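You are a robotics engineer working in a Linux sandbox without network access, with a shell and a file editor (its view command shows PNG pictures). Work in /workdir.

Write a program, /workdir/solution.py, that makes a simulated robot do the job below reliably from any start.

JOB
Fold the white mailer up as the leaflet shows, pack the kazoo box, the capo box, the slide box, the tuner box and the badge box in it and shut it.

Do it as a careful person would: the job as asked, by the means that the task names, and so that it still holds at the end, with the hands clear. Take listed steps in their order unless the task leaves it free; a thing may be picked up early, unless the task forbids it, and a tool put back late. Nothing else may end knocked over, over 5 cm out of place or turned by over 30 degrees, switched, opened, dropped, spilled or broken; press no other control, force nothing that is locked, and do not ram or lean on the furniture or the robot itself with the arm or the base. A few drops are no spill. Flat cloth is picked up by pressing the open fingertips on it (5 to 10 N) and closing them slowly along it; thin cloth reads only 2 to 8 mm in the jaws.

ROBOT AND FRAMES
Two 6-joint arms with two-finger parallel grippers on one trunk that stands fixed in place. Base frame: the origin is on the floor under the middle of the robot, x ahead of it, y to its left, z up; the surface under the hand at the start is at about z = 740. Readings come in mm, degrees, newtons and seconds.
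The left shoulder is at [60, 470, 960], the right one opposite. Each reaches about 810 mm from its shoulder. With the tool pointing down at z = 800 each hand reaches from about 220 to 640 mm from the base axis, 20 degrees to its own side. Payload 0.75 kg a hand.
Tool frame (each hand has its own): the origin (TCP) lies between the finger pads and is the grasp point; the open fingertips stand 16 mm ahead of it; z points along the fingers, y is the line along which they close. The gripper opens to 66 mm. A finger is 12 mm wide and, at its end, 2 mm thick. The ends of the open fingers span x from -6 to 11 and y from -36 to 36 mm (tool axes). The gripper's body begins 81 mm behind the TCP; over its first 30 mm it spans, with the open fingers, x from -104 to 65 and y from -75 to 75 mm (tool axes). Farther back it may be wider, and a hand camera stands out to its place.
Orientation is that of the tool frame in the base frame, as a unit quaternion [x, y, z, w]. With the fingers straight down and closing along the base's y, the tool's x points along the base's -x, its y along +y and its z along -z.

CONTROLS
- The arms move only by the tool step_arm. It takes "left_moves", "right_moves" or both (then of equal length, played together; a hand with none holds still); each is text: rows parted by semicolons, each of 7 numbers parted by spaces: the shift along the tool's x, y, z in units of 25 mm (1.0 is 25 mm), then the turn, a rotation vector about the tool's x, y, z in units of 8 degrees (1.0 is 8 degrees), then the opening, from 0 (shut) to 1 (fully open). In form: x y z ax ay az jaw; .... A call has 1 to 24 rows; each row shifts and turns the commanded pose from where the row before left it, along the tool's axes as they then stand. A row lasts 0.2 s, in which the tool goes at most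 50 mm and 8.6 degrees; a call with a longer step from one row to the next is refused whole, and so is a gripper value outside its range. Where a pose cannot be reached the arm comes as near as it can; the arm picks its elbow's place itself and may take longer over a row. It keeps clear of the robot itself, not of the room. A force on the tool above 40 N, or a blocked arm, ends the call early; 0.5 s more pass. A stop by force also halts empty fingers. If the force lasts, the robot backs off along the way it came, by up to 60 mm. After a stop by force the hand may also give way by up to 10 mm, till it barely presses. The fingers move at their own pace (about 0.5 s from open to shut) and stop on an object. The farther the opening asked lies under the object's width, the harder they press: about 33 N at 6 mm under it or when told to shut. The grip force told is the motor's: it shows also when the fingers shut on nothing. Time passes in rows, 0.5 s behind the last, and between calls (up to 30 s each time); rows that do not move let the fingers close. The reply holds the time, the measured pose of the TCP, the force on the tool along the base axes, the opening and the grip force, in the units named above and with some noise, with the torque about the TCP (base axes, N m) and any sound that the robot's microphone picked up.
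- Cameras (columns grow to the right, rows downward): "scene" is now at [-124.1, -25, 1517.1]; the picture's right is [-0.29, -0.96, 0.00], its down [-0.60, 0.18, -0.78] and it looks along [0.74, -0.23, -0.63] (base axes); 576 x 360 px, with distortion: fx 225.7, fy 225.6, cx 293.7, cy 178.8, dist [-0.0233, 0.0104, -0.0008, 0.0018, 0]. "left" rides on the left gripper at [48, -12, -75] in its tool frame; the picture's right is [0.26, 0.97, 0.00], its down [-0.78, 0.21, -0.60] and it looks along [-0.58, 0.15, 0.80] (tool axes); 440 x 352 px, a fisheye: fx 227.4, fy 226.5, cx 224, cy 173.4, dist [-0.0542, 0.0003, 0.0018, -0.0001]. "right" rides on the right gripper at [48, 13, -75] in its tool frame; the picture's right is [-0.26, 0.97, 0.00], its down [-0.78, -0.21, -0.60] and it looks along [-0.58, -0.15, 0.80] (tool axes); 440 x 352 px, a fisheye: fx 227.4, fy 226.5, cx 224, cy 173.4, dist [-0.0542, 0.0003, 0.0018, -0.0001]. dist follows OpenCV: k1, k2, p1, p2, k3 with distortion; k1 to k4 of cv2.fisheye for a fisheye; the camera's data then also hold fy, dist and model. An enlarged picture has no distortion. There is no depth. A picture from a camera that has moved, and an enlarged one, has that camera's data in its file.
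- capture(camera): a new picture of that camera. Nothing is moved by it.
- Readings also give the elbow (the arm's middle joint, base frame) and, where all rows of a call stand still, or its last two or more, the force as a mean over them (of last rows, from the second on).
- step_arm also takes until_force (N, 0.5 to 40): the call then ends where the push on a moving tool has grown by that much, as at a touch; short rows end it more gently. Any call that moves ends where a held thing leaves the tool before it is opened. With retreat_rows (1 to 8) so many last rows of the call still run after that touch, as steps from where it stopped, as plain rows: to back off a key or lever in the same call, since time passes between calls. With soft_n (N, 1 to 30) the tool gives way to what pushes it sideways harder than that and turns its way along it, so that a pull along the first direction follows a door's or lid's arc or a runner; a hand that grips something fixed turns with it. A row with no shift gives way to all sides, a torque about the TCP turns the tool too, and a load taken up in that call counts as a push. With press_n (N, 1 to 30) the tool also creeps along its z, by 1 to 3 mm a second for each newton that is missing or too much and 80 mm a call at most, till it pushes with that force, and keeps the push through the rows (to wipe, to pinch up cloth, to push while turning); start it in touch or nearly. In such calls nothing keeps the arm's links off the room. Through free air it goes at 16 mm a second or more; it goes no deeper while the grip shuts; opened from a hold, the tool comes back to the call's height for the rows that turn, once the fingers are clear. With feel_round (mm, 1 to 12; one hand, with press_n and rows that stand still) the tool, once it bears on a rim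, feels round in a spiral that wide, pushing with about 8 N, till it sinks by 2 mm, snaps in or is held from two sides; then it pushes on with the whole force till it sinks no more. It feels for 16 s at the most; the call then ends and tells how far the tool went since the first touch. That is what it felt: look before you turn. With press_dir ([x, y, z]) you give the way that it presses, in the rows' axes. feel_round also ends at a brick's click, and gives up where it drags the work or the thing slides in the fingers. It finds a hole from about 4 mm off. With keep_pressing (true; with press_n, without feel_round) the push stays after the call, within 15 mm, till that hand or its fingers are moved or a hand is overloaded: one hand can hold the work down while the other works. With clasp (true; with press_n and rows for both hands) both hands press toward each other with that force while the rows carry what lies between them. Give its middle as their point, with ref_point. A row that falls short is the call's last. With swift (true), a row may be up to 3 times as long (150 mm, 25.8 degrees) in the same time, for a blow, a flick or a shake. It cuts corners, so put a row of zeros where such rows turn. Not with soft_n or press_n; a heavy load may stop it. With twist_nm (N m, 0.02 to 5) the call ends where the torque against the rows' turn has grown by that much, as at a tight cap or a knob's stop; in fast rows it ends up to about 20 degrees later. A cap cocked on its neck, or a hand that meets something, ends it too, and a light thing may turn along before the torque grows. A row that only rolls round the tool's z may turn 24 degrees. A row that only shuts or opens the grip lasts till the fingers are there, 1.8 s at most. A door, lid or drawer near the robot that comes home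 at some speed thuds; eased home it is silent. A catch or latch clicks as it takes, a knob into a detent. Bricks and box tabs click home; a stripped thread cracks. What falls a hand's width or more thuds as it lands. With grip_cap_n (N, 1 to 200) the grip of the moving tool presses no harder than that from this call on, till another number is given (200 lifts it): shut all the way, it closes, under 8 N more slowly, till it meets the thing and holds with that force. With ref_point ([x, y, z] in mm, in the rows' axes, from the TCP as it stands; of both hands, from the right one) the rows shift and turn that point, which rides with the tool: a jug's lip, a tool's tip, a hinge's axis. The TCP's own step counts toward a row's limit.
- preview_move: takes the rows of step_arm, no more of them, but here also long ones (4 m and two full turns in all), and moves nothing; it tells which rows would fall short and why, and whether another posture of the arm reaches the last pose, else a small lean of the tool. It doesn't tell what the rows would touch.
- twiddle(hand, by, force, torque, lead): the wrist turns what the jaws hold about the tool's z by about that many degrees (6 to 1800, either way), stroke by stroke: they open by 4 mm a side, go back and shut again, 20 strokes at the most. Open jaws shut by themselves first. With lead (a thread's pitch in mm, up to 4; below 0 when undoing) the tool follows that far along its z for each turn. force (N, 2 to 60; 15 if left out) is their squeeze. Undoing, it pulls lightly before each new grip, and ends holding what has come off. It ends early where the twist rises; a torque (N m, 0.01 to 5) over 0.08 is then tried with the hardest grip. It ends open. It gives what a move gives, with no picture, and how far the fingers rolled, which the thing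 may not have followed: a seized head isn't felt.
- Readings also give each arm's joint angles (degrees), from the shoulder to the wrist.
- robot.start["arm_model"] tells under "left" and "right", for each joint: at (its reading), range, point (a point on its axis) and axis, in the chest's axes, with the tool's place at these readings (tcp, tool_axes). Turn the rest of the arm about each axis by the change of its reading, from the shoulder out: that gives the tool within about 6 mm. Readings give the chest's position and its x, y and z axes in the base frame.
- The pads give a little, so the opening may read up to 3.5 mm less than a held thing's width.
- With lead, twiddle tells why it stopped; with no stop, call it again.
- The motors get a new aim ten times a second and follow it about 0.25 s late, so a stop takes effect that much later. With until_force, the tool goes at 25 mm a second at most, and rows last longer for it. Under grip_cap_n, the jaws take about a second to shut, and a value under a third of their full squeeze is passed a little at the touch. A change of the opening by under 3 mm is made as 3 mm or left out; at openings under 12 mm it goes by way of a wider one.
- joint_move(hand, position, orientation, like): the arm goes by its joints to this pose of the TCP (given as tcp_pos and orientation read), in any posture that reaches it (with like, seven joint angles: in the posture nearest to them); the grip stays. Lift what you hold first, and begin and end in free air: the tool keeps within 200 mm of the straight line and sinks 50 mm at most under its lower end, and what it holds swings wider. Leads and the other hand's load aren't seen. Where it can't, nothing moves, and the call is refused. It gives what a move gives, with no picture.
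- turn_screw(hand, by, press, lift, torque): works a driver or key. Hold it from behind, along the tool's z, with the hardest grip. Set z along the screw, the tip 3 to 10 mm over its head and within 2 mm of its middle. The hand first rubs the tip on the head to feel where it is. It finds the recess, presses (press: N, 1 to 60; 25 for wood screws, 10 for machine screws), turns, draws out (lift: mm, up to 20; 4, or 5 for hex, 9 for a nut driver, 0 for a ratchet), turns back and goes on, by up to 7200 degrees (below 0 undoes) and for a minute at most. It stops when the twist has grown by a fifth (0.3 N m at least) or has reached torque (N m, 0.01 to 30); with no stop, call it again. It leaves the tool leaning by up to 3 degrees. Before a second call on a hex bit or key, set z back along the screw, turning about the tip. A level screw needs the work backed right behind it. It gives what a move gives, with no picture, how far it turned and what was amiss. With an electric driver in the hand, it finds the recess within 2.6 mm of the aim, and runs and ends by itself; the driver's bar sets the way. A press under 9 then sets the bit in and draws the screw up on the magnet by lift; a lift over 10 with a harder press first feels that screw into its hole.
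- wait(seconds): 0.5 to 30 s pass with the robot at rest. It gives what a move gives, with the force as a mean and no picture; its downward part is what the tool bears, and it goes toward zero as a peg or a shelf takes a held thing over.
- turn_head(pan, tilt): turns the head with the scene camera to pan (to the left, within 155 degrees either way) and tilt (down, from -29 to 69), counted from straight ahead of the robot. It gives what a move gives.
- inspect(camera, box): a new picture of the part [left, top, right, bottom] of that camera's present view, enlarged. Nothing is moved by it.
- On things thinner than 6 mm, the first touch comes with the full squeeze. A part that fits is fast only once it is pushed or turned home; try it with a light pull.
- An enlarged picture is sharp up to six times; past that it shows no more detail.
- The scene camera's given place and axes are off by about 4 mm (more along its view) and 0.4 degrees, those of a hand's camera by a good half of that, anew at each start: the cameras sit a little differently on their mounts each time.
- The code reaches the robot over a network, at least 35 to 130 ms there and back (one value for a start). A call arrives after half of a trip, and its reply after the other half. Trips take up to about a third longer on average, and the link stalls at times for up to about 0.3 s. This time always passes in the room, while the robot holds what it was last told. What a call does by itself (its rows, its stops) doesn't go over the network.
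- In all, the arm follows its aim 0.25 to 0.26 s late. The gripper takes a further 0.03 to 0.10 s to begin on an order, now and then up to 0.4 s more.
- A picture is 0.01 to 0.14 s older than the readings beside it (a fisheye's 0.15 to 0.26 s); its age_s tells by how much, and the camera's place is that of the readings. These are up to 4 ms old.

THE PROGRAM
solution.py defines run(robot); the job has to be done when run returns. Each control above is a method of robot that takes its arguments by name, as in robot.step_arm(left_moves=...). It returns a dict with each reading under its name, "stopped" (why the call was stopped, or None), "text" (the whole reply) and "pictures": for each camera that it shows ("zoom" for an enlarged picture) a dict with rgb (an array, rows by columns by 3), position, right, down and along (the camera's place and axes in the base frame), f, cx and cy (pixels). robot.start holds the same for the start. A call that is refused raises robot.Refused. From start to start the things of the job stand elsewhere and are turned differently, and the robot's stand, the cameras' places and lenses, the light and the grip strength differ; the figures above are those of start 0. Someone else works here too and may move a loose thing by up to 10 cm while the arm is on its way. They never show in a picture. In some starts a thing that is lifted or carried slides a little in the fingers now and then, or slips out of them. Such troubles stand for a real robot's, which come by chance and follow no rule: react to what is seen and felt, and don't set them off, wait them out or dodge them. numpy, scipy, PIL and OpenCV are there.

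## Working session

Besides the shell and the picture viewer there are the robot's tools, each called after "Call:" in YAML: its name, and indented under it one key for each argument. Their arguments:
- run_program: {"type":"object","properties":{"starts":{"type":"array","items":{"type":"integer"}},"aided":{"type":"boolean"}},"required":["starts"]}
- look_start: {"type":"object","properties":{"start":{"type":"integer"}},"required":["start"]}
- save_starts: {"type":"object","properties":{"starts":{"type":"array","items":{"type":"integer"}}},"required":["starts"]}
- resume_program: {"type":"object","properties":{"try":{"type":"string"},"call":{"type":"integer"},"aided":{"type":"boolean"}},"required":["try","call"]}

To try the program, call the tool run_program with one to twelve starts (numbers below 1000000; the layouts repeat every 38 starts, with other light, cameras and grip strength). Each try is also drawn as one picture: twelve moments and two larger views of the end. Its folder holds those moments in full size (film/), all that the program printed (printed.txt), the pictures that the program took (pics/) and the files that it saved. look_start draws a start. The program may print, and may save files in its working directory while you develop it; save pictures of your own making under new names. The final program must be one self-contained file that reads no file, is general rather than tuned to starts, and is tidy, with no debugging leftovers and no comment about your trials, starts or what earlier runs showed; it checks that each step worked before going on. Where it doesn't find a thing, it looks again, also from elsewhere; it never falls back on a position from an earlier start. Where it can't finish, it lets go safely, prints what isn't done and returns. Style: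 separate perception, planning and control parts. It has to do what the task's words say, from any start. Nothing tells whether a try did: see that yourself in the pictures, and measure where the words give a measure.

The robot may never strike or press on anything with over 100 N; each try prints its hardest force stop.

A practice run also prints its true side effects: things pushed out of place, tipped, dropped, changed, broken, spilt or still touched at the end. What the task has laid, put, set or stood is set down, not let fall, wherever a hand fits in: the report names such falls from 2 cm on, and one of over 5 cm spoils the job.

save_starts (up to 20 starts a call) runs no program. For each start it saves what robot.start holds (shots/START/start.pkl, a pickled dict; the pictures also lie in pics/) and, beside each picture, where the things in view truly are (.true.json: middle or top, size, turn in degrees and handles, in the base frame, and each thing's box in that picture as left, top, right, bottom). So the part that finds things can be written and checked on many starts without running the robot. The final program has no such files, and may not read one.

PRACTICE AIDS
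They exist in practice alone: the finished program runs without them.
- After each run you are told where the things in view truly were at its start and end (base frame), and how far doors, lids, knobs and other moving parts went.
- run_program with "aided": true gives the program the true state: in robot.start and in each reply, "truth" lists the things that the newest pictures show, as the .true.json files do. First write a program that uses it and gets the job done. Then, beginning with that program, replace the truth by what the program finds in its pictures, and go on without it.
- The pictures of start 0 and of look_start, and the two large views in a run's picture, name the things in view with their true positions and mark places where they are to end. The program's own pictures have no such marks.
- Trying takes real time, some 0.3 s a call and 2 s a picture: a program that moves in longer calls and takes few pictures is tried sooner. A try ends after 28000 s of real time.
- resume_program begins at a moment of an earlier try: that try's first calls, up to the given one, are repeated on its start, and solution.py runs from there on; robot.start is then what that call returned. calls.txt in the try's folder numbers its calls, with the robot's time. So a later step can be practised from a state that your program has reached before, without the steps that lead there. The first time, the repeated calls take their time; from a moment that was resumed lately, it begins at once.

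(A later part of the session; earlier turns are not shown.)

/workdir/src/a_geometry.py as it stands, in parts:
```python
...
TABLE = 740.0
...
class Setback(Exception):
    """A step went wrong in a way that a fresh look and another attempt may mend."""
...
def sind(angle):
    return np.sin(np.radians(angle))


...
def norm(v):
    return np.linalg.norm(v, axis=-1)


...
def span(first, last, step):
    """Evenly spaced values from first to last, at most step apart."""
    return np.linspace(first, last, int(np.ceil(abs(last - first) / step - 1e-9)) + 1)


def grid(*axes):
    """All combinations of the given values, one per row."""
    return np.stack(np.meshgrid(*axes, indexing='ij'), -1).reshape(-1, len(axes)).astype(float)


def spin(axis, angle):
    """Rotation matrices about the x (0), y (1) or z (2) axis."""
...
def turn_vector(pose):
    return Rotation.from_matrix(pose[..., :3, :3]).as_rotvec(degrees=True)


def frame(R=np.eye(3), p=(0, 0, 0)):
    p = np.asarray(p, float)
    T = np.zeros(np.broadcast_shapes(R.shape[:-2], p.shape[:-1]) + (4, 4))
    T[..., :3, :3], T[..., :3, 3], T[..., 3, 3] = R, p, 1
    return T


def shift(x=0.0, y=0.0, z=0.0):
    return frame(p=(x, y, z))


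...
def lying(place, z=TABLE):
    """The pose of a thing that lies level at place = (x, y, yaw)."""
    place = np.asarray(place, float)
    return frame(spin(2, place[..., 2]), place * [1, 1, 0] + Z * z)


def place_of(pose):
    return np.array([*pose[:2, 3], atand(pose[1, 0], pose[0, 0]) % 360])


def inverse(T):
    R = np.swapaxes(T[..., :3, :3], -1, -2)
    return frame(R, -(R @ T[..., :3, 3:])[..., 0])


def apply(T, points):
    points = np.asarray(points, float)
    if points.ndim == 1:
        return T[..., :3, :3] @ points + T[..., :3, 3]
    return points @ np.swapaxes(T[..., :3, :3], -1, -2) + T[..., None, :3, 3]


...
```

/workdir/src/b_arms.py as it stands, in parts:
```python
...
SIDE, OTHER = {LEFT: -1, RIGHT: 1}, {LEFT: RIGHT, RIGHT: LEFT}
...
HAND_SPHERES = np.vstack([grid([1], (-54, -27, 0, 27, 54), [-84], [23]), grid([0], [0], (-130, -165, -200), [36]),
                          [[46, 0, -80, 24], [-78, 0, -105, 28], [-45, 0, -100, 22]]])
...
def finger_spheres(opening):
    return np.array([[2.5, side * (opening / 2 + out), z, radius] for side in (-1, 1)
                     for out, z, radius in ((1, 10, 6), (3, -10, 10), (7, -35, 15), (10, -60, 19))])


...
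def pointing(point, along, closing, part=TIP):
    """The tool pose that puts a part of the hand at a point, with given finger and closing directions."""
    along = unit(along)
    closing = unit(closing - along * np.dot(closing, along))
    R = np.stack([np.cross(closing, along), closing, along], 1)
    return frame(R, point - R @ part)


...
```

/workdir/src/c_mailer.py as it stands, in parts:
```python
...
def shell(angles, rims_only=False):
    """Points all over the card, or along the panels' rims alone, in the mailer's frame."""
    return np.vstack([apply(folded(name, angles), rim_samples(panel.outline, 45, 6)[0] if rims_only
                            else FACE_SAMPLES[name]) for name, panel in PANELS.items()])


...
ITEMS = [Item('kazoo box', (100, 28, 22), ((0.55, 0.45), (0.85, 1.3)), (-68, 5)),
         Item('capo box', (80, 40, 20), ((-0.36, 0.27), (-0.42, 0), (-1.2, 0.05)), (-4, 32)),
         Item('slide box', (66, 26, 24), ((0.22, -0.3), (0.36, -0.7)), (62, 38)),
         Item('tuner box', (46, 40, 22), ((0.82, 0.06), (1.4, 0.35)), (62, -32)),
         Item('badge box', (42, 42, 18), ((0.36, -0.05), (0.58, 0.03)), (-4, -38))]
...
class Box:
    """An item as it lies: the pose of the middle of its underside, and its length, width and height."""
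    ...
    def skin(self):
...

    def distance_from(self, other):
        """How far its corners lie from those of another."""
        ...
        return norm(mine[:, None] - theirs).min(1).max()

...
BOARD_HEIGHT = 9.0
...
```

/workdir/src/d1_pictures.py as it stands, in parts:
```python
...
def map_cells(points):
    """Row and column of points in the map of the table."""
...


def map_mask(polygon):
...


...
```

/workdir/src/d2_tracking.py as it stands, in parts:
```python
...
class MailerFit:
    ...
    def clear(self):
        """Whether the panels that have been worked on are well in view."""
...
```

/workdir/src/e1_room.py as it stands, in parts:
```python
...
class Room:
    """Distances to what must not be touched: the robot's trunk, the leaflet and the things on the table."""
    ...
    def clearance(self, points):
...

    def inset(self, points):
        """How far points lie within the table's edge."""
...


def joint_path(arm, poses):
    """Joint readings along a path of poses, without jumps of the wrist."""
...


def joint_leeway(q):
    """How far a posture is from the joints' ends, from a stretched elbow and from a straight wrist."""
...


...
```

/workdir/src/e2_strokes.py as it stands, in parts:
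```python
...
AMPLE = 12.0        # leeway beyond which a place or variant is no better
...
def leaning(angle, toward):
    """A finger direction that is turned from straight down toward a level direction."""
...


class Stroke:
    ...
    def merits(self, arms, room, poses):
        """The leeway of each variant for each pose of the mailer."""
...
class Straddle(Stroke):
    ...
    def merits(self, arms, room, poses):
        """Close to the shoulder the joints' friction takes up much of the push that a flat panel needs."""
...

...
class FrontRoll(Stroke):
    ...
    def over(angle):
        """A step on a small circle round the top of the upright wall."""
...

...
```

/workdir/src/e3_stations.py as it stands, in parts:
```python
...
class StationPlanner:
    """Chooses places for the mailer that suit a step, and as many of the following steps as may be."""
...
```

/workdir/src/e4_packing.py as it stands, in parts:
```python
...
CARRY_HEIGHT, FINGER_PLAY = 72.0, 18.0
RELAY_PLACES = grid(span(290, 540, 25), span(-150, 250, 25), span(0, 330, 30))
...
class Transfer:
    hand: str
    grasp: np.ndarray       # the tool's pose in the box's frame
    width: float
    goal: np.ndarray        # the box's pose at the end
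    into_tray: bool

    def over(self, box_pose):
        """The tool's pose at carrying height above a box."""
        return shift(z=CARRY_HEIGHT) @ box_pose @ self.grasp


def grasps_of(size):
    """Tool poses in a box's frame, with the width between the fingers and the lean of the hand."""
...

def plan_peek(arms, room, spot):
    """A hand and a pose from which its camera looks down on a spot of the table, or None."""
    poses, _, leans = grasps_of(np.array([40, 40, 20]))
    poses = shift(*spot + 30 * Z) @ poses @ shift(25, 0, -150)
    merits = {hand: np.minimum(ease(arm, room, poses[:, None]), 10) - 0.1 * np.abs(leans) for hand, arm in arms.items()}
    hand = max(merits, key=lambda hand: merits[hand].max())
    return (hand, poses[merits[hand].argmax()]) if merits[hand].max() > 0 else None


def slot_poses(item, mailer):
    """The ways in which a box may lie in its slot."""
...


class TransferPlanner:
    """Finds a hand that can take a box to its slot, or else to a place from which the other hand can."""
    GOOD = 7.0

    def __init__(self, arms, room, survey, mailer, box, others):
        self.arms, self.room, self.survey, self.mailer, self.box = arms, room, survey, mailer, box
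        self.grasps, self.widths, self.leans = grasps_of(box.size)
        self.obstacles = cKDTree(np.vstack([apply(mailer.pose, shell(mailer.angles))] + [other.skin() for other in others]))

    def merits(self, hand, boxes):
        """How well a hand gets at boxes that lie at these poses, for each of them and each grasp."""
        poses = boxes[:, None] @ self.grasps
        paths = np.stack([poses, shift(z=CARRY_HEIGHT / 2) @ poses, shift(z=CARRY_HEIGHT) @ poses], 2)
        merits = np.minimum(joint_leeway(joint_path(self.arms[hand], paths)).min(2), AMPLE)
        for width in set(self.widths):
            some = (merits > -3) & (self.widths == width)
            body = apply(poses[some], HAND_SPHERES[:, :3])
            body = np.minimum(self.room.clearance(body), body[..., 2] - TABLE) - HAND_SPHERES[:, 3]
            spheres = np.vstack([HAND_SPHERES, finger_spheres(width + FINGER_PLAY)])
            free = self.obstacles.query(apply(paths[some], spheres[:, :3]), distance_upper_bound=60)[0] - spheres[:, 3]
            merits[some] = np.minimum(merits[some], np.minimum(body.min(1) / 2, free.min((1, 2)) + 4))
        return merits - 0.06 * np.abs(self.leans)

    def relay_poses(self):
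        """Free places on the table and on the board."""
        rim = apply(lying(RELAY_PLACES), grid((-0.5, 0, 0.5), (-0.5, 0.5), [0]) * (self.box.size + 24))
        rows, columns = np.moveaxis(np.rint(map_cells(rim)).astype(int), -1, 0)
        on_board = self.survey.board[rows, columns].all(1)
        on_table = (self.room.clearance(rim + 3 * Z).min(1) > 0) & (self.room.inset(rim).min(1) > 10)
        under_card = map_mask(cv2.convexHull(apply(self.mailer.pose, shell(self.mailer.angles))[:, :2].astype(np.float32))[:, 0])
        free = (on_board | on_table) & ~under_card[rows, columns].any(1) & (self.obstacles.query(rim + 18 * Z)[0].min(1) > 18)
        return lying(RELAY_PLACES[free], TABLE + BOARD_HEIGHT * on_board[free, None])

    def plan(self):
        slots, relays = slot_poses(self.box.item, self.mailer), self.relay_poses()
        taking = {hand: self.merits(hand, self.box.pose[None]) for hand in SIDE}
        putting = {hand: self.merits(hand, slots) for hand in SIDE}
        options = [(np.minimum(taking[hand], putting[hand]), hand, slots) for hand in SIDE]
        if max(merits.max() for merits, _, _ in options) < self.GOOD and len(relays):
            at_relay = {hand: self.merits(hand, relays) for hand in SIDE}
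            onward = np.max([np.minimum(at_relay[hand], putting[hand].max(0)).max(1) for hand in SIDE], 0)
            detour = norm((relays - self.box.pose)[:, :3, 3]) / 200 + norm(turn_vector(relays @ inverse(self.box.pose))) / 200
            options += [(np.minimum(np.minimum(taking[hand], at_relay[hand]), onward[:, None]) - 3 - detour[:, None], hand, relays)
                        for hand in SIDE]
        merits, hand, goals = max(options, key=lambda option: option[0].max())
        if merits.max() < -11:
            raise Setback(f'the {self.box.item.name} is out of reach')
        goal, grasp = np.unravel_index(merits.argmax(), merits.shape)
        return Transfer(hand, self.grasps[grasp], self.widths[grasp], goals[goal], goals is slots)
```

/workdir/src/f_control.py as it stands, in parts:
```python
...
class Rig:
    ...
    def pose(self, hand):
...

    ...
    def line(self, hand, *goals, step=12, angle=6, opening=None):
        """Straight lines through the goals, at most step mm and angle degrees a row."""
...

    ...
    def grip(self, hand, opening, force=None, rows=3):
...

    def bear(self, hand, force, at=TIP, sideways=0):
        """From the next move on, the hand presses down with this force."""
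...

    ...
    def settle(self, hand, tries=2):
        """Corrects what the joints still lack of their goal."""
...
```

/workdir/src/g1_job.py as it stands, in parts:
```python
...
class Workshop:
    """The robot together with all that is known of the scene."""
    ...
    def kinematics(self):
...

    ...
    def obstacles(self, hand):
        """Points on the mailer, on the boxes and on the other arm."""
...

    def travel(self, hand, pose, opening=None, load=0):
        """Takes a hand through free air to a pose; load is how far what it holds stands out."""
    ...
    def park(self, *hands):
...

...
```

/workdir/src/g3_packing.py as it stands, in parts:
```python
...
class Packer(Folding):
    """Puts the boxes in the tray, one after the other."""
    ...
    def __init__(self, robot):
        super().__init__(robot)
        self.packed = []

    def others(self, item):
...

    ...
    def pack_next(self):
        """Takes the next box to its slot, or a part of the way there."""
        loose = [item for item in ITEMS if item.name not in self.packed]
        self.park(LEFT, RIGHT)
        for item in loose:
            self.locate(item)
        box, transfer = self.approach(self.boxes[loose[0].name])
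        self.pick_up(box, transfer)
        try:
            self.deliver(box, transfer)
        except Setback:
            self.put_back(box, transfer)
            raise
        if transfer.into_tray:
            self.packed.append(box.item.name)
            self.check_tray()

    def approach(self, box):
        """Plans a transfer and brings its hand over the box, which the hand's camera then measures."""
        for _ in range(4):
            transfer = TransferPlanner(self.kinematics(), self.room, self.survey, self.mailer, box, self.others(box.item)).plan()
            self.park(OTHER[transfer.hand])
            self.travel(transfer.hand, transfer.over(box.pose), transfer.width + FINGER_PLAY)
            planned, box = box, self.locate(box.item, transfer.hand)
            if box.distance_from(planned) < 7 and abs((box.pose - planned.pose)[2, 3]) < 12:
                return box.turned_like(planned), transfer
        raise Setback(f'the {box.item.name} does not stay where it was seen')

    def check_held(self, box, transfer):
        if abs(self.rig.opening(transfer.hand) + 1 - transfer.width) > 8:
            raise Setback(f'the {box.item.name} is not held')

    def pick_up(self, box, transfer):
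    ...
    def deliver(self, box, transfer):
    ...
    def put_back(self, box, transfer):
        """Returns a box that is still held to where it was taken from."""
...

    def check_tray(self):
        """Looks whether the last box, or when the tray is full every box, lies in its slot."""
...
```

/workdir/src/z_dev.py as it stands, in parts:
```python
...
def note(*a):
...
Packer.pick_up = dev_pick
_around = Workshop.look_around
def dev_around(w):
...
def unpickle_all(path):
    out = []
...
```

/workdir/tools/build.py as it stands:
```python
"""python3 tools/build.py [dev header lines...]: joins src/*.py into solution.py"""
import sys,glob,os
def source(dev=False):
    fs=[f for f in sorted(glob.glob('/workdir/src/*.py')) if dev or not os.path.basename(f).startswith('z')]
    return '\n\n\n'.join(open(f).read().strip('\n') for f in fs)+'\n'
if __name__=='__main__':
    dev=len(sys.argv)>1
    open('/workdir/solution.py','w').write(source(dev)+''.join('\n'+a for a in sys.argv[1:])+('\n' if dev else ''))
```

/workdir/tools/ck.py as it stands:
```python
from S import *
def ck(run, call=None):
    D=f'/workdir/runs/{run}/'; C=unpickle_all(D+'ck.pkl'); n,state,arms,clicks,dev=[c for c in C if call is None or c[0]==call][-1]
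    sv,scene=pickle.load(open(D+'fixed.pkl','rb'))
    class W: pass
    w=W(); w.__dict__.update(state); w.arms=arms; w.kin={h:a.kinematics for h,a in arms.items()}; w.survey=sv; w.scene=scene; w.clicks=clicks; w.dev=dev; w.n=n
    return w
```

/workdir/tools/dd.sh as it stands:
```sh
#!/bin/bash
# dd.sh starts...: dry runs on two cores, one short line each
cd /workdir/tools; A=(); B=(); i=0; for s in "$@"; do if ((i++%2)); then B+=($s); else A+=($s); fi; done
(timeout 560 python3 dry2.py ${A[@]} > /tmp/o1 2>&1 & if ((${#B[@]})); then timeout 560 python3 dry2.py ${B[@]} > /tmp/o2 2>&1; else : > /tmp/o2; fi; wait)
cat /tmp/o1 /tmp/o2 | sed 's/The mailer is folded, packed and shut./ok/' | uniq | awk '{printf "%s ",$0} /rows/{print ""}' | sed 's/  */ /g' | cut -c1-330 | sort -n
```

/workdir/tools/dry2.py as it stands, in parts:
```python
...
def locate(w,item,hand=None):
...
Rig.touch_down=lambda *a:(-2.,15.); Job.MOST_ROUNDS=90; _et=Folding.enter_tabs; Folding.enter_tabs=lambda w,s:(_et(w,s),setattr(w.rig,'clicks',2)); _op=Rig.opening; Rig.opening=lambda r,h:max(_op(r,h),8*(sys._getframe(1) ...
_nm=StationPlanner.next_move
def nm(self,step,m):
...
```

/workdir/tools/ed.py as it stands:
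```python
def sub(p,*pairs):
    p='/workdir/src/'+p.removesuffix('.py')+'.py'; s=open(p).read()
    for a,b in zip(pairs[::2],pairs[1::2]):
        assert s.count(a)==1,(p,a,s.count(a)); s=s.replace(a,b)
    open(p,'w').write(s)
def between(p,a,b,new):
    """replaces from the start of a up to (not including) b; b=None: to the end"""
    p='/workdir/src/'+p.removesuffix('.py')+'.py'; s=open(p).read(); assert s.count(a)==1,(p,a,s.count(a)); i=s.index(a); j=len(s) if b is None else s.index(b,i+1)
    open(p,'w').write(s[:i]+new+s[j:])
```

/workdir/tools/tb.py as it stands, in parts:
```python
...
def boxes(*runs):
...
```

```bash
cd /workdir/tools; export OMP_NUM_THREADS=1; grep -n "^def \|^class " ../src/a_geometry.py | cut -c1-100; sed -n '/^def frame/,/^def inverse/p' ../src/a_geometry.py; sed -n 60,115p ../src/d3_boxes.py; cat > /tmp/p.py <<'E'
from ck import *
for r,c in (('082_start0',787),('082_start6',867)):
    w=ck(r,c); print(r,w.mailer.place,list(w.boxes)); room=Room(w.survey,BOARD_HEIGHT)
    B=[e for e in unpickle_all(f'/workdir/runs/{r}/boxes.pkl') if 'seen' in e][:5]; B=[e['seen'] for e in B]
    tp=TransferPlanner(w.kin,room,w.survey,w.mailer,B[0],B[1:])
    for h in SIDE: print(h,w.kin[h].offsets,tp.merits(h,B[0].pose[None])[0].round(),tp.merits(h,slot_poses(ITEMS[0],w.mailer)).max(0).round())
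E
PYTHONPATH=$PYTHONPATH:. python3 /tmp/p.py; grep -h "STOP" ../runs/082_start6/notes.txt | tail -3
```

```text
22:class Setback(Exception):
26:class GiveUp(Exception):
34:def sind(angle):
38:def cosd(angle):
42:def atand(y, x):
46:def wrap(angle, period=360):
50:def norm(v):
54:def unit(v):
59:def span(first, last, step):
64:def grid(*axes):
69:def spin(axis, angle):
80:def turn(vector):
84:def turn_vector(pose):
88:def frame(R=np.eye(3), p=(0, 0, 0)):
95:def shift(x=0.0, y=0.0, z=0.0):
99:def nudge(six):
104:def lying(place, z=TABLE):
110:def place_of(pose):
114:def inverse(T):
119:def apply(T, points):
126:def glide(start, goals, step, angle=6.0):
138:def robust_fit(residuals, spread, softness, start=None, rounds=4):
def frame(R=np.eye(3), p=(0, 0, 0)):
    p = np.asarray(p, float)
    T = np.zeros(np.broadcast_shapes(R.shape[:-2], p.shape[:-1]) + (4, 4))
    T[..., :3, :3], T[..., :3, 3], T[..., 3, 3] = R, p, 1
    return T


def shift(x=0.0, y=0.0, z=0.0):
    return frame(p=(x, y, z))


def nudge(six):
    """The pose of a small shift (first three numbers) and rotation vector (last three)."""
    return frame(turn(six[..., 3:6]), six[..., :3])


def lying(place, z=TABLE):
    """The pose of a thing that lies level at place = (x, y, yaw)."""
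    place = np.asarray(place, float)
    return frame(spin(2, place[..., 2]), place * [1, 1, 0] + Z * z)


def place_of(pose):
    return np.array([*pose[:2, 3], atand(pose[1, 0], pose[0, 0]) % 360])


def inverse(T):
            if 250 < stats[label, cv2.CC_STAT_AREA] * (norm(point - self.eye) / self.shot.picture['f']) ** 2 < 9000:
                seeds.append(point)
        return seeds

    def poses(self, rows, size, floor):
        """Poses of the box's middle for rows of x, y, yaw and two tilts, with its lowest corner on the floor."""
        R = spin(2, rows[:, 2]) @ spin(0, rows[:, 3]) @ spin(1, rows[:, 4])
        return frame(R, np.c_[rows[:, :2], floor + np.abs(R[:, 2]) @ size / 2])

    def agreement(self, poses, size, free, slack):
        """For each pose: how well its edges agree with the picture, from 0 to 1, and the share that is in view."""
        points = (CUBE_EDGES[:, None] / 2 + (1 - np.abs(CUBE_EDGES))[:, None] * span(-0.42, 0.42, 0.14)[:, None]) * size
        faces = (apply(inverse(poses), self.eye)[:, None] * CUBE_EDGES > size / 2).sum(-1)[..., None]
        pixels = self.shot.project(apply(poses, points.reshape(-1, 3))).reshape(len(poses), 12, -1, 2)
        chords = (pixels[:, :, -1] - pixels[:, :, 0])[:, :, None]
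        normals = unit(chords[..., ::-1] * [1, -1])
        normals = normals * np.sign(((pixels - pixels.mean((1, 2), keepdims=True)) * normals).sum(-1, keepdims=True))
        if slack not in self.layers:
            self.layers[slack] = cv2.GaussianBlur(self.solid, (0, 0), 0.7 + slack / 2)
        inside, outside = (sample(self.layers[slack], pixels + reach * normals) for reach in (-2.8 - slack, 2 + slack))
        contrast = saturated(norm(sample(self.tones, pixels + normals) - sample(self.tones, pixels - normals)), 0.25)
        crisp = 0.4 * (slack < 2)
        values = np.where(faces == 1, (1 - crisp) * (inside - outside) + crisp * contrast, np.minimum(contrast + 0.4, 1))
        weights = norm(chords) * ((faces == 1) + crisp * (faces == 2)) * np.ones(pixels.shape[2])
        known = weights * sample(free, pixels) * self.shot.holds(pixels) / weights.sum((1, 2), keepdims=True)
        return (values * known).sum((1, 2)), known.sum((1, 2))

    def fit(self, seed, size, floor, tilts):
        """The best pose near a seed, and its merit."""
        free = self.free * (1 - panels_before(self.shot, self.mailer, seed))
        scale = self.shot.picture['f'] / norm(seed - self.eye)
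        middle = seed + (self.eye - seed) * (floor + size[2] / 2 - seed[2]) / (self.eye - seed)[2]
        rows = grid(span(-14, 14, 7), span(-14, 14, 7), span(0, 165, 15), tilts, tilts) + np.r_[middle[:2], 0, 0, 0]
        for step in (4, 2, 1, 0.5, 0.5):
            slack = int(step * scale)
            merits = in_batches(lambda some: self.agreement(self.poses(some, size, floor), size, free, slack)[0], rows)
            changes = grid(*[(-1, 0, 1)] * 3, *[np.sign(tilts)] * 2) * [step, step, 1.8 * step, 2.5 * step, 2.5 * step]
            rows = (rows[np.argsort(-merits)[:6], None] + changes).reshape(-1, 5)
        poses = self.poses(rows, size, floor)
        merits, shares = self.agreement(poses, size, free, 0)
        best = merits.argmax()
        return poses[best] @ shift(z=-size[2] / 2), merits[best] / (0.7 * shares[best] + 0.3)

    def find(self):
        """The box as it lies, and the merit of that fit. Lying flat on the ground is taken as the likeliest."""
        flat, found = np.array(self.item.size, float), [(None, 0.0)]
        sides = [size for size in (flat[[0, 2, 1]], flat[[1, 2, 0]]) if size[2] < 47]
        for seed in self.seeds():
            ground, *tops = self.floors(seed)
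            ways = ([(flat, ground, (0,), 0)] + [(size, ground, (0,), 0.05) for size in sides]
                    + [(flat, top, (0,), 0.05) for top in tops] + [(flat, ground, (-24, 0, 24), 0.13 - 0.05 * len(tops))])
            for size, floor, tilts, oddness in ways:
                if max(merit for _, merit in found) < 0.9 - oddness:
                    pose, merit = self.fit(seed, size, floor, tilts)
                    found.append((Box(self.item, pose, size), merit - oddness))
        return max(found, key=lambda each: each[1])
082_start0 [ 462.1 -157.5  183.3] []
left [-1.1 -0.3  0.1  2.1 -0.6 -2.9] [-50. -50. -51. -51. -51. -51. -51. -51. -51. -51. -52. -52. -52. -52. -53. -53. -53. -53. -53. -53. -53. -53.] [-50. -50. -51. -51. -51. -51. -51. -51. -51. -51. -52. -52. -52. -52. -53. -53. -53. -53. -53. -53. -53. -53.]
right [ 0.   0.4 -0.4  1.  -1.2 -2.2] [-50. -50. -51. -51. -51. -51. -51. -51. -51. -51. -52. -52. -52. -52. -16. -10. -53. -53. -20. -12. -53. -53.] [  0.   0.   1.   1.   1.   1.  -2.  -2.  -2.  -2.  -3.  -3.  -3.  -3.  -5. -20. -20.  -5. -11. -15. -15. -11.]
082_start6 [ 354.  -271.3  184.1] []
left [-0.   0.5  0.3  0.2  3.4 -2. ] [-28. -28.  -5. -26. -31. -31.  -6. -24.  -7.  -7.  -7. -22. -11. -11. -11. -14. -38. -38. -53. -53. -41. -41.] [-50. -50. -51. -51. -51. -51. -51. -51. -51. -51. -52. -52. -52. -52. -53. -53. -53. -53. -53. -53. -53. -53.]
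right [-0.8  0.1  0.   2.6 -0.8 -1.8] [-28. -28. -26. -26.  -4. -31. -24. -24. -51. -51. -22. -22. -52. -52. -23. -23. -53. -53. -21. -21. -53. -53.] [  0.   0.   1.   1.   1.   1.  -1.  -1.  -1.  -1.  -3.  -2.  -2.  -3.  -5.  -5.  -5.  -5. -10. -10. -10. -10.]
STOP call 970 right hand out of reach, approached as far as the arm can: row 3 (row 3: the arm would meet the robot's body; 
STOP call 985 right hand out of reach, approached as far as the arm can: row 3 (row 3: the arm would meet the robot's body; 
STOP call 1000 right hand out of reach, approached as far as the arm can: row 3 (row 3: the arm would meet the robot's body; 
```

```bash
cd /workdir/tools; export OMP_NUM_THREADS=1; cat > /tmp/e.py <<'E'
from ed import *
sub('e4_packing','''    width: float
    goal: np.ndarray        # the box's pose at the end
    into_tray: bool
''','''    width: float            # between the fingers; 0 if their shut tips slide the box
    goal: np.ndarray        # the box's pose at the end
    into_tray: bool

    @property
    def opening(self):
        return self.width and self.width + FINGER_PLAY
''',
'''def plan_peek(''','''def touches_of(size):
    """Tool poses in a box's frame with the shut fingertips on its top, and the lean of the hand."""
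    options = grid((0, -0.25, 0.25), (0, 20, 35, 48), span(0, 330, 30), (1, -1))
    poses = [pointing(size * [along, 0, 1] + (6 * sind(lean) - 1) * Z, leaning(lean, spin(2, heading) @ X), sign * spin(2, heading) @ Y)
             for along, lean, heading, sign in options]
    return np.array(poses), options[:, 1] + 80 * np.abs(options[:, 0])


def plan_peek(''')
between('e4_packing','class TransferPlanner:',None,'''class TransferPlanner:
    """Finds a hand that can take a box to its slot, or else to a place from which the other hand can.

    A box that is awkward to grasp is first slid to a better place. Grasps that have failed are avoided.
    """
    GOOD, AWKWARD, HOPELESS = 7.0, -2.5, -11.0

    def __init__(self, arms, room, survey, mailer, box, others, failures):
        self.arms, self.room, self.survey, self.mailer, self.box, self.failures = arms, room, survey, mailer, box, failures
        self.grasps, self.widths, self.leans = grasps_of(box.size)
        self.obstacles = cKDTree(np.vstack([apply(mailer.pose, shell(mailer.angles))] + [other.skin() for other in others]))

    def leeway(self, hand, poses, opening):
        """How well a hand comes down to each of these poses."""
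        paths = np.stack([poses, shift(z=CARRY_HEIGHT / 2) @ poses, shift(z=CARRY_HEIGHT) @ poses], -3)
        leeway = np.minimum(joint_leeway(joint_path(self.arms[hand], paths)).min(-1), AMPLE)
        some, spheres = leeway > -8, np.vstack([HAND_SPHERES, finger_spheres(opening)])
        body = apply(poses[some], HAND_SPHERES[:, :3])
        room, table = ((free - HAND_SPHERES[:, 3]).min(1) for free in (self.room.clearance(body), body[..., 2] - TABLE))
        things = self.obstacles.query(apply(paths[some], spheres[:, :3]), distance_upper_bound=60)[0] - spheres[:, 3]
        leeway[some] = np.min([leeway[some], room / 2, 1.5 * room, table / 2, things.min((1, 2)) + 4], 0)
        for failed_hand, failed in self.failures:
            alike = (norm((poses - failed)[..., :3, 3]) < 25) & (norm(poses[..., :3, :3] - failed[:3, :3]).max(-1) < 0.3)
            leeway = np.where(alike & (hand == failed_hand), np.minimum(leeway, 3) - 4, leeway)
        return leeway

    def merits(self, hand, boxes):
        """How well a hand gets at boxes that lie at these poses, for each of them and each grasp."""
        merits = np.zeros((len(boxes), len(self.grasps)))
        for width in set(self.widths):
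            some = self.widths == width
            merits[:, some] = self.leeway(hand, boxes[:, None] @ self.grasps[some], width + FINGER_PLAY)
        return merits - 0.06 * np.abs(self.leans)

    def ground(self, places, margin):
        """For places of the box: whether it lies on the board, whether on the table, and the room round it."""
        rim = apply(lying(places), grid(span(-0.5, 0.5, 0.25), (-0.5, 0.5), [0]) * (self.box.size + 2 * margin))
        rows, columns = np.moveaxis(np.rint(map_cells(rim)).astype(int), -1, 0)
        on_table = (self.room.clearance(rim + 3 * Z).min(1) > 0) & (self.room.inset(rim).min(1) > 10)
        under_card = map_mask(cv2.convexHull(apply(self.mailer.pose, shell(self.mailer.angles))[:, :2].astype(np.float32))[:, 0])
        room = np.where(under_card[rows, columns].any(1), 0, self.obstacles.query(rim + 18 * Z)[0].min(1))
        return self.survey.board[rows, columns].mean(1), on_table, room

    def relay_poses(self):
        """Free places on the table and on the board."""
        on_board, on_table, room = self.ground(RELAY_PLACES, 12)
        free = ((on_board == 1) | on_table) & (room > 18)
        return lying(RELAY_PLACES[free], TABLE + BOARD_HEIGHT * on_board[free, None])

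    def plan_slide(self):
        """The best way to slide the box, with its merit."""
        ways = np.array([distance * spin(2, heading) @ X for distance in (30, 50, 75, 100, 125) for heading in range(0, 360, 20)])
        place = place_of(self.box.pose)
        on_board, on_table, _ = self.ground(place + ways, 0)
        room = np.min([self.ground(place + share * ways, 0)[2] for share in (0.25, 0.5, 0.75, 1)], 0)
        goals = frame(p=ways - on_table[:, None] * (self.box.pose[2, 3] - TABLE) * Z) @ self.box.pose
        worth = np.minimum(np.max([self.merits(hand, goals).max(1) for hand in SIDE], 0), 5) - norm(ways) / 50
        worth -= 20 * ((on_board < 0.75) & ~on_table) + np.maximum(6 - room, 0)
        (touches, oddness), options = touches_of(self.box.size), []
        for hand in SIDE:
            at_first = self.leeway(hand, self.box.pose @ touches, 0)
            for i in np.argsort(-worth)[:8]:
                merits = np.minimum(at_first, self.leeway(hand, goals[i] @ touches, 0)) - 0.03 * oddness
                options.append((min(merits.max(), worth[i]) + 0.05 * (merits.max() + worth[i]),
                                Transfer(hand, touches[merits.argmax()], 0, goals[i], False)))
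        return max(options, key=lambda option: option[0])

    def plan(self):
        slots, relays = slot_poses(self.box.item, self.mailer), self.relay_poses()
        taking = {hand: self.merits(hand, self.box.pose[None]) for hand in SIDE}
        easiest = max(merits.max() for merits in taking.values())
        if easiest < self.AWKWARD:
            merit, slide = self.plan_slide()
            if merit > max(easiest + 1, self.HOPELESS):
                return slide
        putting = {hand: self.merits(hand, slots) for hand in SIDE}
        options = [(np.minimum(taking[hand], putting[hand]), hand, slots) for hand in SIDE]
        if max(merits.max() for merits, _, _ in options) < self.GOOD and len(relays):
            at_relay = {hand: self.merits(hand, relays) for hand in SIDE}
            onward = np.max([np.minimum(at_relay[hand], putting[hand].max(0)).max(1) for hand in SIDE], 0)
            detour = norm((relays - self.box.pose)[:, :3, 3]) / 200 + norm(turn_vector(relays @ inverse(self.box.pose))) / 200
            options += [(np.minimum(np.minimum(taking[hand], at_relay[hand]), onward[:, None]) - 3 - detour[:, None], hand, relays)
                        for hand in SIDE]
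        merits, hand, goals = max(options, key=lambda option: option[0].max())
        if merits.max() < self.HOPELESS:
            raise Setback(f'the {self.box.item.name} is out of reach')
        goal, grasp = np.unravel_index(merits.argmax(), merits.shape)
        return Transfer(hand, self.grasps[grasp], self.widths[grasp], goals[goal], goals is slots)
''')
sub('g3_packing','''        self.packed = []
''','''        self.packed, self.failed_grasps = [], []
''',
'''        box, transfer = self.approach(self.boxes[loose[0].name])
        self.pick_up(box, transfer)
        try:
            self.deliver(box, transfer)
        except Setback:
            self.put_back(box, transfer)
            raise
        if transfer.into_tray:
            self.packed.append(box.item.name)
            self.check_tray()
''','''        box, transfer = self.approach(self.boxes[loose[0].name])
        self.failed_grasps.append((transfer.hand, box.pose @ transfer.grasp))
        (self.carry_box if transfer.width else self.slide_box)(box, transfer)
        self.failed_grasps.clear()
        if transfer.into_tray:
            self.packed.append(box.item.name)
            self.check_tray()
''',
'''            transfer = TransferPlanner(self.kinematics(), self.room, self.survey, self.mailer, box, self.others(box.item)).plan()
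            self.park(OTHER[transfer.hand])
            self.travel(transfer.hand, transfer.over(box.pose), transfer.width + FINGER_PLAY)
''','''            transfer = TransferPlanner(self.kinematics(), self.room, self.survey, self.mailer,
                                       box, self.others(box.item), self.failed_grasps).plan()
            self.park(OTHER[transfer.hand])
            self.failed_grasps.append((transfer.hand, box.pose @ transfer.grasp))
            self.travel(transfer.hand, transfer.over(box.pose), transfer.opening)
            self.failed_grasps.pop()
''',
'''    def check_held(''','''    def slide_box(self, box, transfer):
        rig, hand, touch = self.rig, transfer.hand, box.pose @ transfer.grasp
        rig.line(hand, shift(z=14) @ touch)
        rig.settle(hand)
        rig.line(hand, touch, step=4)
        rig.bear(hand, 7)
        rig.grip(hand, 0, rows=2)
        rig.line(hand, transfer.goal @ transfer.grasp, step=5)
        rig.bear(hand, 0)
        rig.line(hand, transfer.over(transfer.goal))
        self.park(hand)
        if self.locate(box.item).distance_from(box) < 10:
            raise Setback(f'the {box.item.name} did not slide')

    def carry_box(self, box, transfer):
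        self.pick_up(box, transfer)
        try:
            self.deliver(box, transfer)
        except Setback:
            self.put_back(box, transfer)
            raise

    def check_held(''',
'''transfer.over(box.pose), transfer.width + FINGER_PLAY)
        rig.line(hand, shift(z=30)''','''transfer.over(box.pose), transfer.opening)
        rig.line(hand, shift(z=30)''')
sub('z_dev','''_around = Workshop.look_around''','''_slide = Packer.slide_box
def dev_slide(w, box, t):
    note('  pick', box.item.name, t.hand, 'lean S%.0f' % np.degrees(np.arccos(-t.grasp[2, 2])), 'to', place_of(t.goal), 'slide'); _slide(w, box, t)
Packer.slide_box = dev_slide
_around = Workshop.look_around''')
E
PYTHONPATH=$PYTHONPATH:. python3 /tmp/e.py; cat >> /tmp/x <<'E'
E
python3 - <<'E'
p='/workdir/tools/dry2.py'; s=open(p).read()
s=s.replace("_nm=StationPlanner.next_move","""def sl(w,b,t):
    L=Packer.locate; Packer.locate=lambda w,i,h=None: Box(i,t.goal,b.size)
    try: dev_slide(w,b,t)
    finally: Packer.locate=L
    w.boxes[b.item.name]=Box(b.item,t.goal,b.size)
Packer.slide_box=sl
_nm=StationPlanner.next_move""")
open(p,'w').write(s)
E
cat > /tmp/p.py <<'E'
from ck import *
for r,c in (('082_start0',787),('082_start6',867)):
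    w=ck(r,c); room=Room(w.survey,BOARD_HEIGHT)
    B=[e for e in unpickle_all(f'/workdir/runs/{r}/boxes.pkl') if 'seen' in e][:5]; B=[e['seen'] for e in B]
    for k in range(3):
        t0=time.time(); tp=TransferPlanner(w.kin,room,w.survey,w.mailer,B[0],B[1:],[]); t=tp.plan()
        print(r,place_of(B[0].pose),t.hand,t.width,place_of(t.goal),t.goal[2,3],t.into_tray,(B[0].pose@t.grasp)[:3,2]*100,tp.plan_slide()[0],[tp.merits(h,B[0].pose[None]).max() for h in SIDE],time.time()-t0)
        if t.into_tray: break
        B[0]=Box(B[0].item,t.goal,B[0].size)
E
PYTHONPATH=$PYTHONPATH:. python3 /tmp/p.py; ./dd.sh 0 6 2 18 19 4
```

```text
082_start0 [611.   32.2  51.3] right 0 [605.8   2.7  51.3] 749.0 False [ 46.5  58.  -66.9] 1.5760930447812305 [np.float64(-50.0), np.float64(-10.25673865971166)] 0.20666217803955078
082_start0 [605.8   2.7  51.3] right 28.0 [415.   0.   0.] 740.0 False [ 44.2  55.2 -70.7] 3.2067940646106674 [np.float64(-50.0), np.float64(1.9828790994851277)] 0.11292886734008789
082_start0 [415.   0.   0.] right 28.0 [ 530.3 -158.5   93.3] 743.0 True [ 20.8   0.  -97.8] 5.19 [np.float64(10.56), np.float64(10.344927722133994)] 0.17733407020568848
082_start6 [208.3  61.4 101.4] left 0 [265.8  13.2 101.4] 749.0 False [-55.7 -49.1 -66.9] 1.0714952645194318 [np.float64(-10.593985028593051), np.float64(-51.44)] 0.659595251083374
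082_start6 [265.8  13.2 101.4] right 28.0 [ 422.2 -271.4  274.1] 743.0 True [  4.1 -20.4 -97.8] 1.2015165248082462 [np.float64(4.75), np.float64(9.3)] 0.5402672290802002
0 ok lS48 r35 r12 lS20 r35 l0 r0 l0 r12 l12 r12 rows 5779 calls 557 19s 
2 ok l0 r12 l12 r12 l35 r24 l35 r12 l45 l35 r0 rows 5765 calls 562 19s 
4 ok r35 l0 r0 l0 r0 l0 r12 l0 r12 rows 5447 calls 525 21s 
6 ok lS35 r0 r12 r24 r35 l0 r12 rows 5441 calls 534 28s 
18 ok r12 r24 l12 r0 l45 r35 l24 r0 rows 5243 calls 507 18s 
19 ok l35 r35 r35 r12 r0 r0 rows 4986 calls 485 17s 
```

```bash
cd /workdir/tools; cat > /tmp/e.py <<'E'
from ed import *
sub('g3_packing','''        self.park(hand)
        if self.locate''','''        self.park(hand)
        self.boxes[box.item.name] = Box(box.item, transfer.goal, box.size)
        if self.locate''')
E
PYTHONPATH=$PYTHONPATH:. python3 /tmp/e.py; cd ..; python3 tools/build.py "watch_turn()" "watch('tuck_in','front wall',FRONT)" "watch('latch','front wall',FRONT)"
```

```text
(no output)
```

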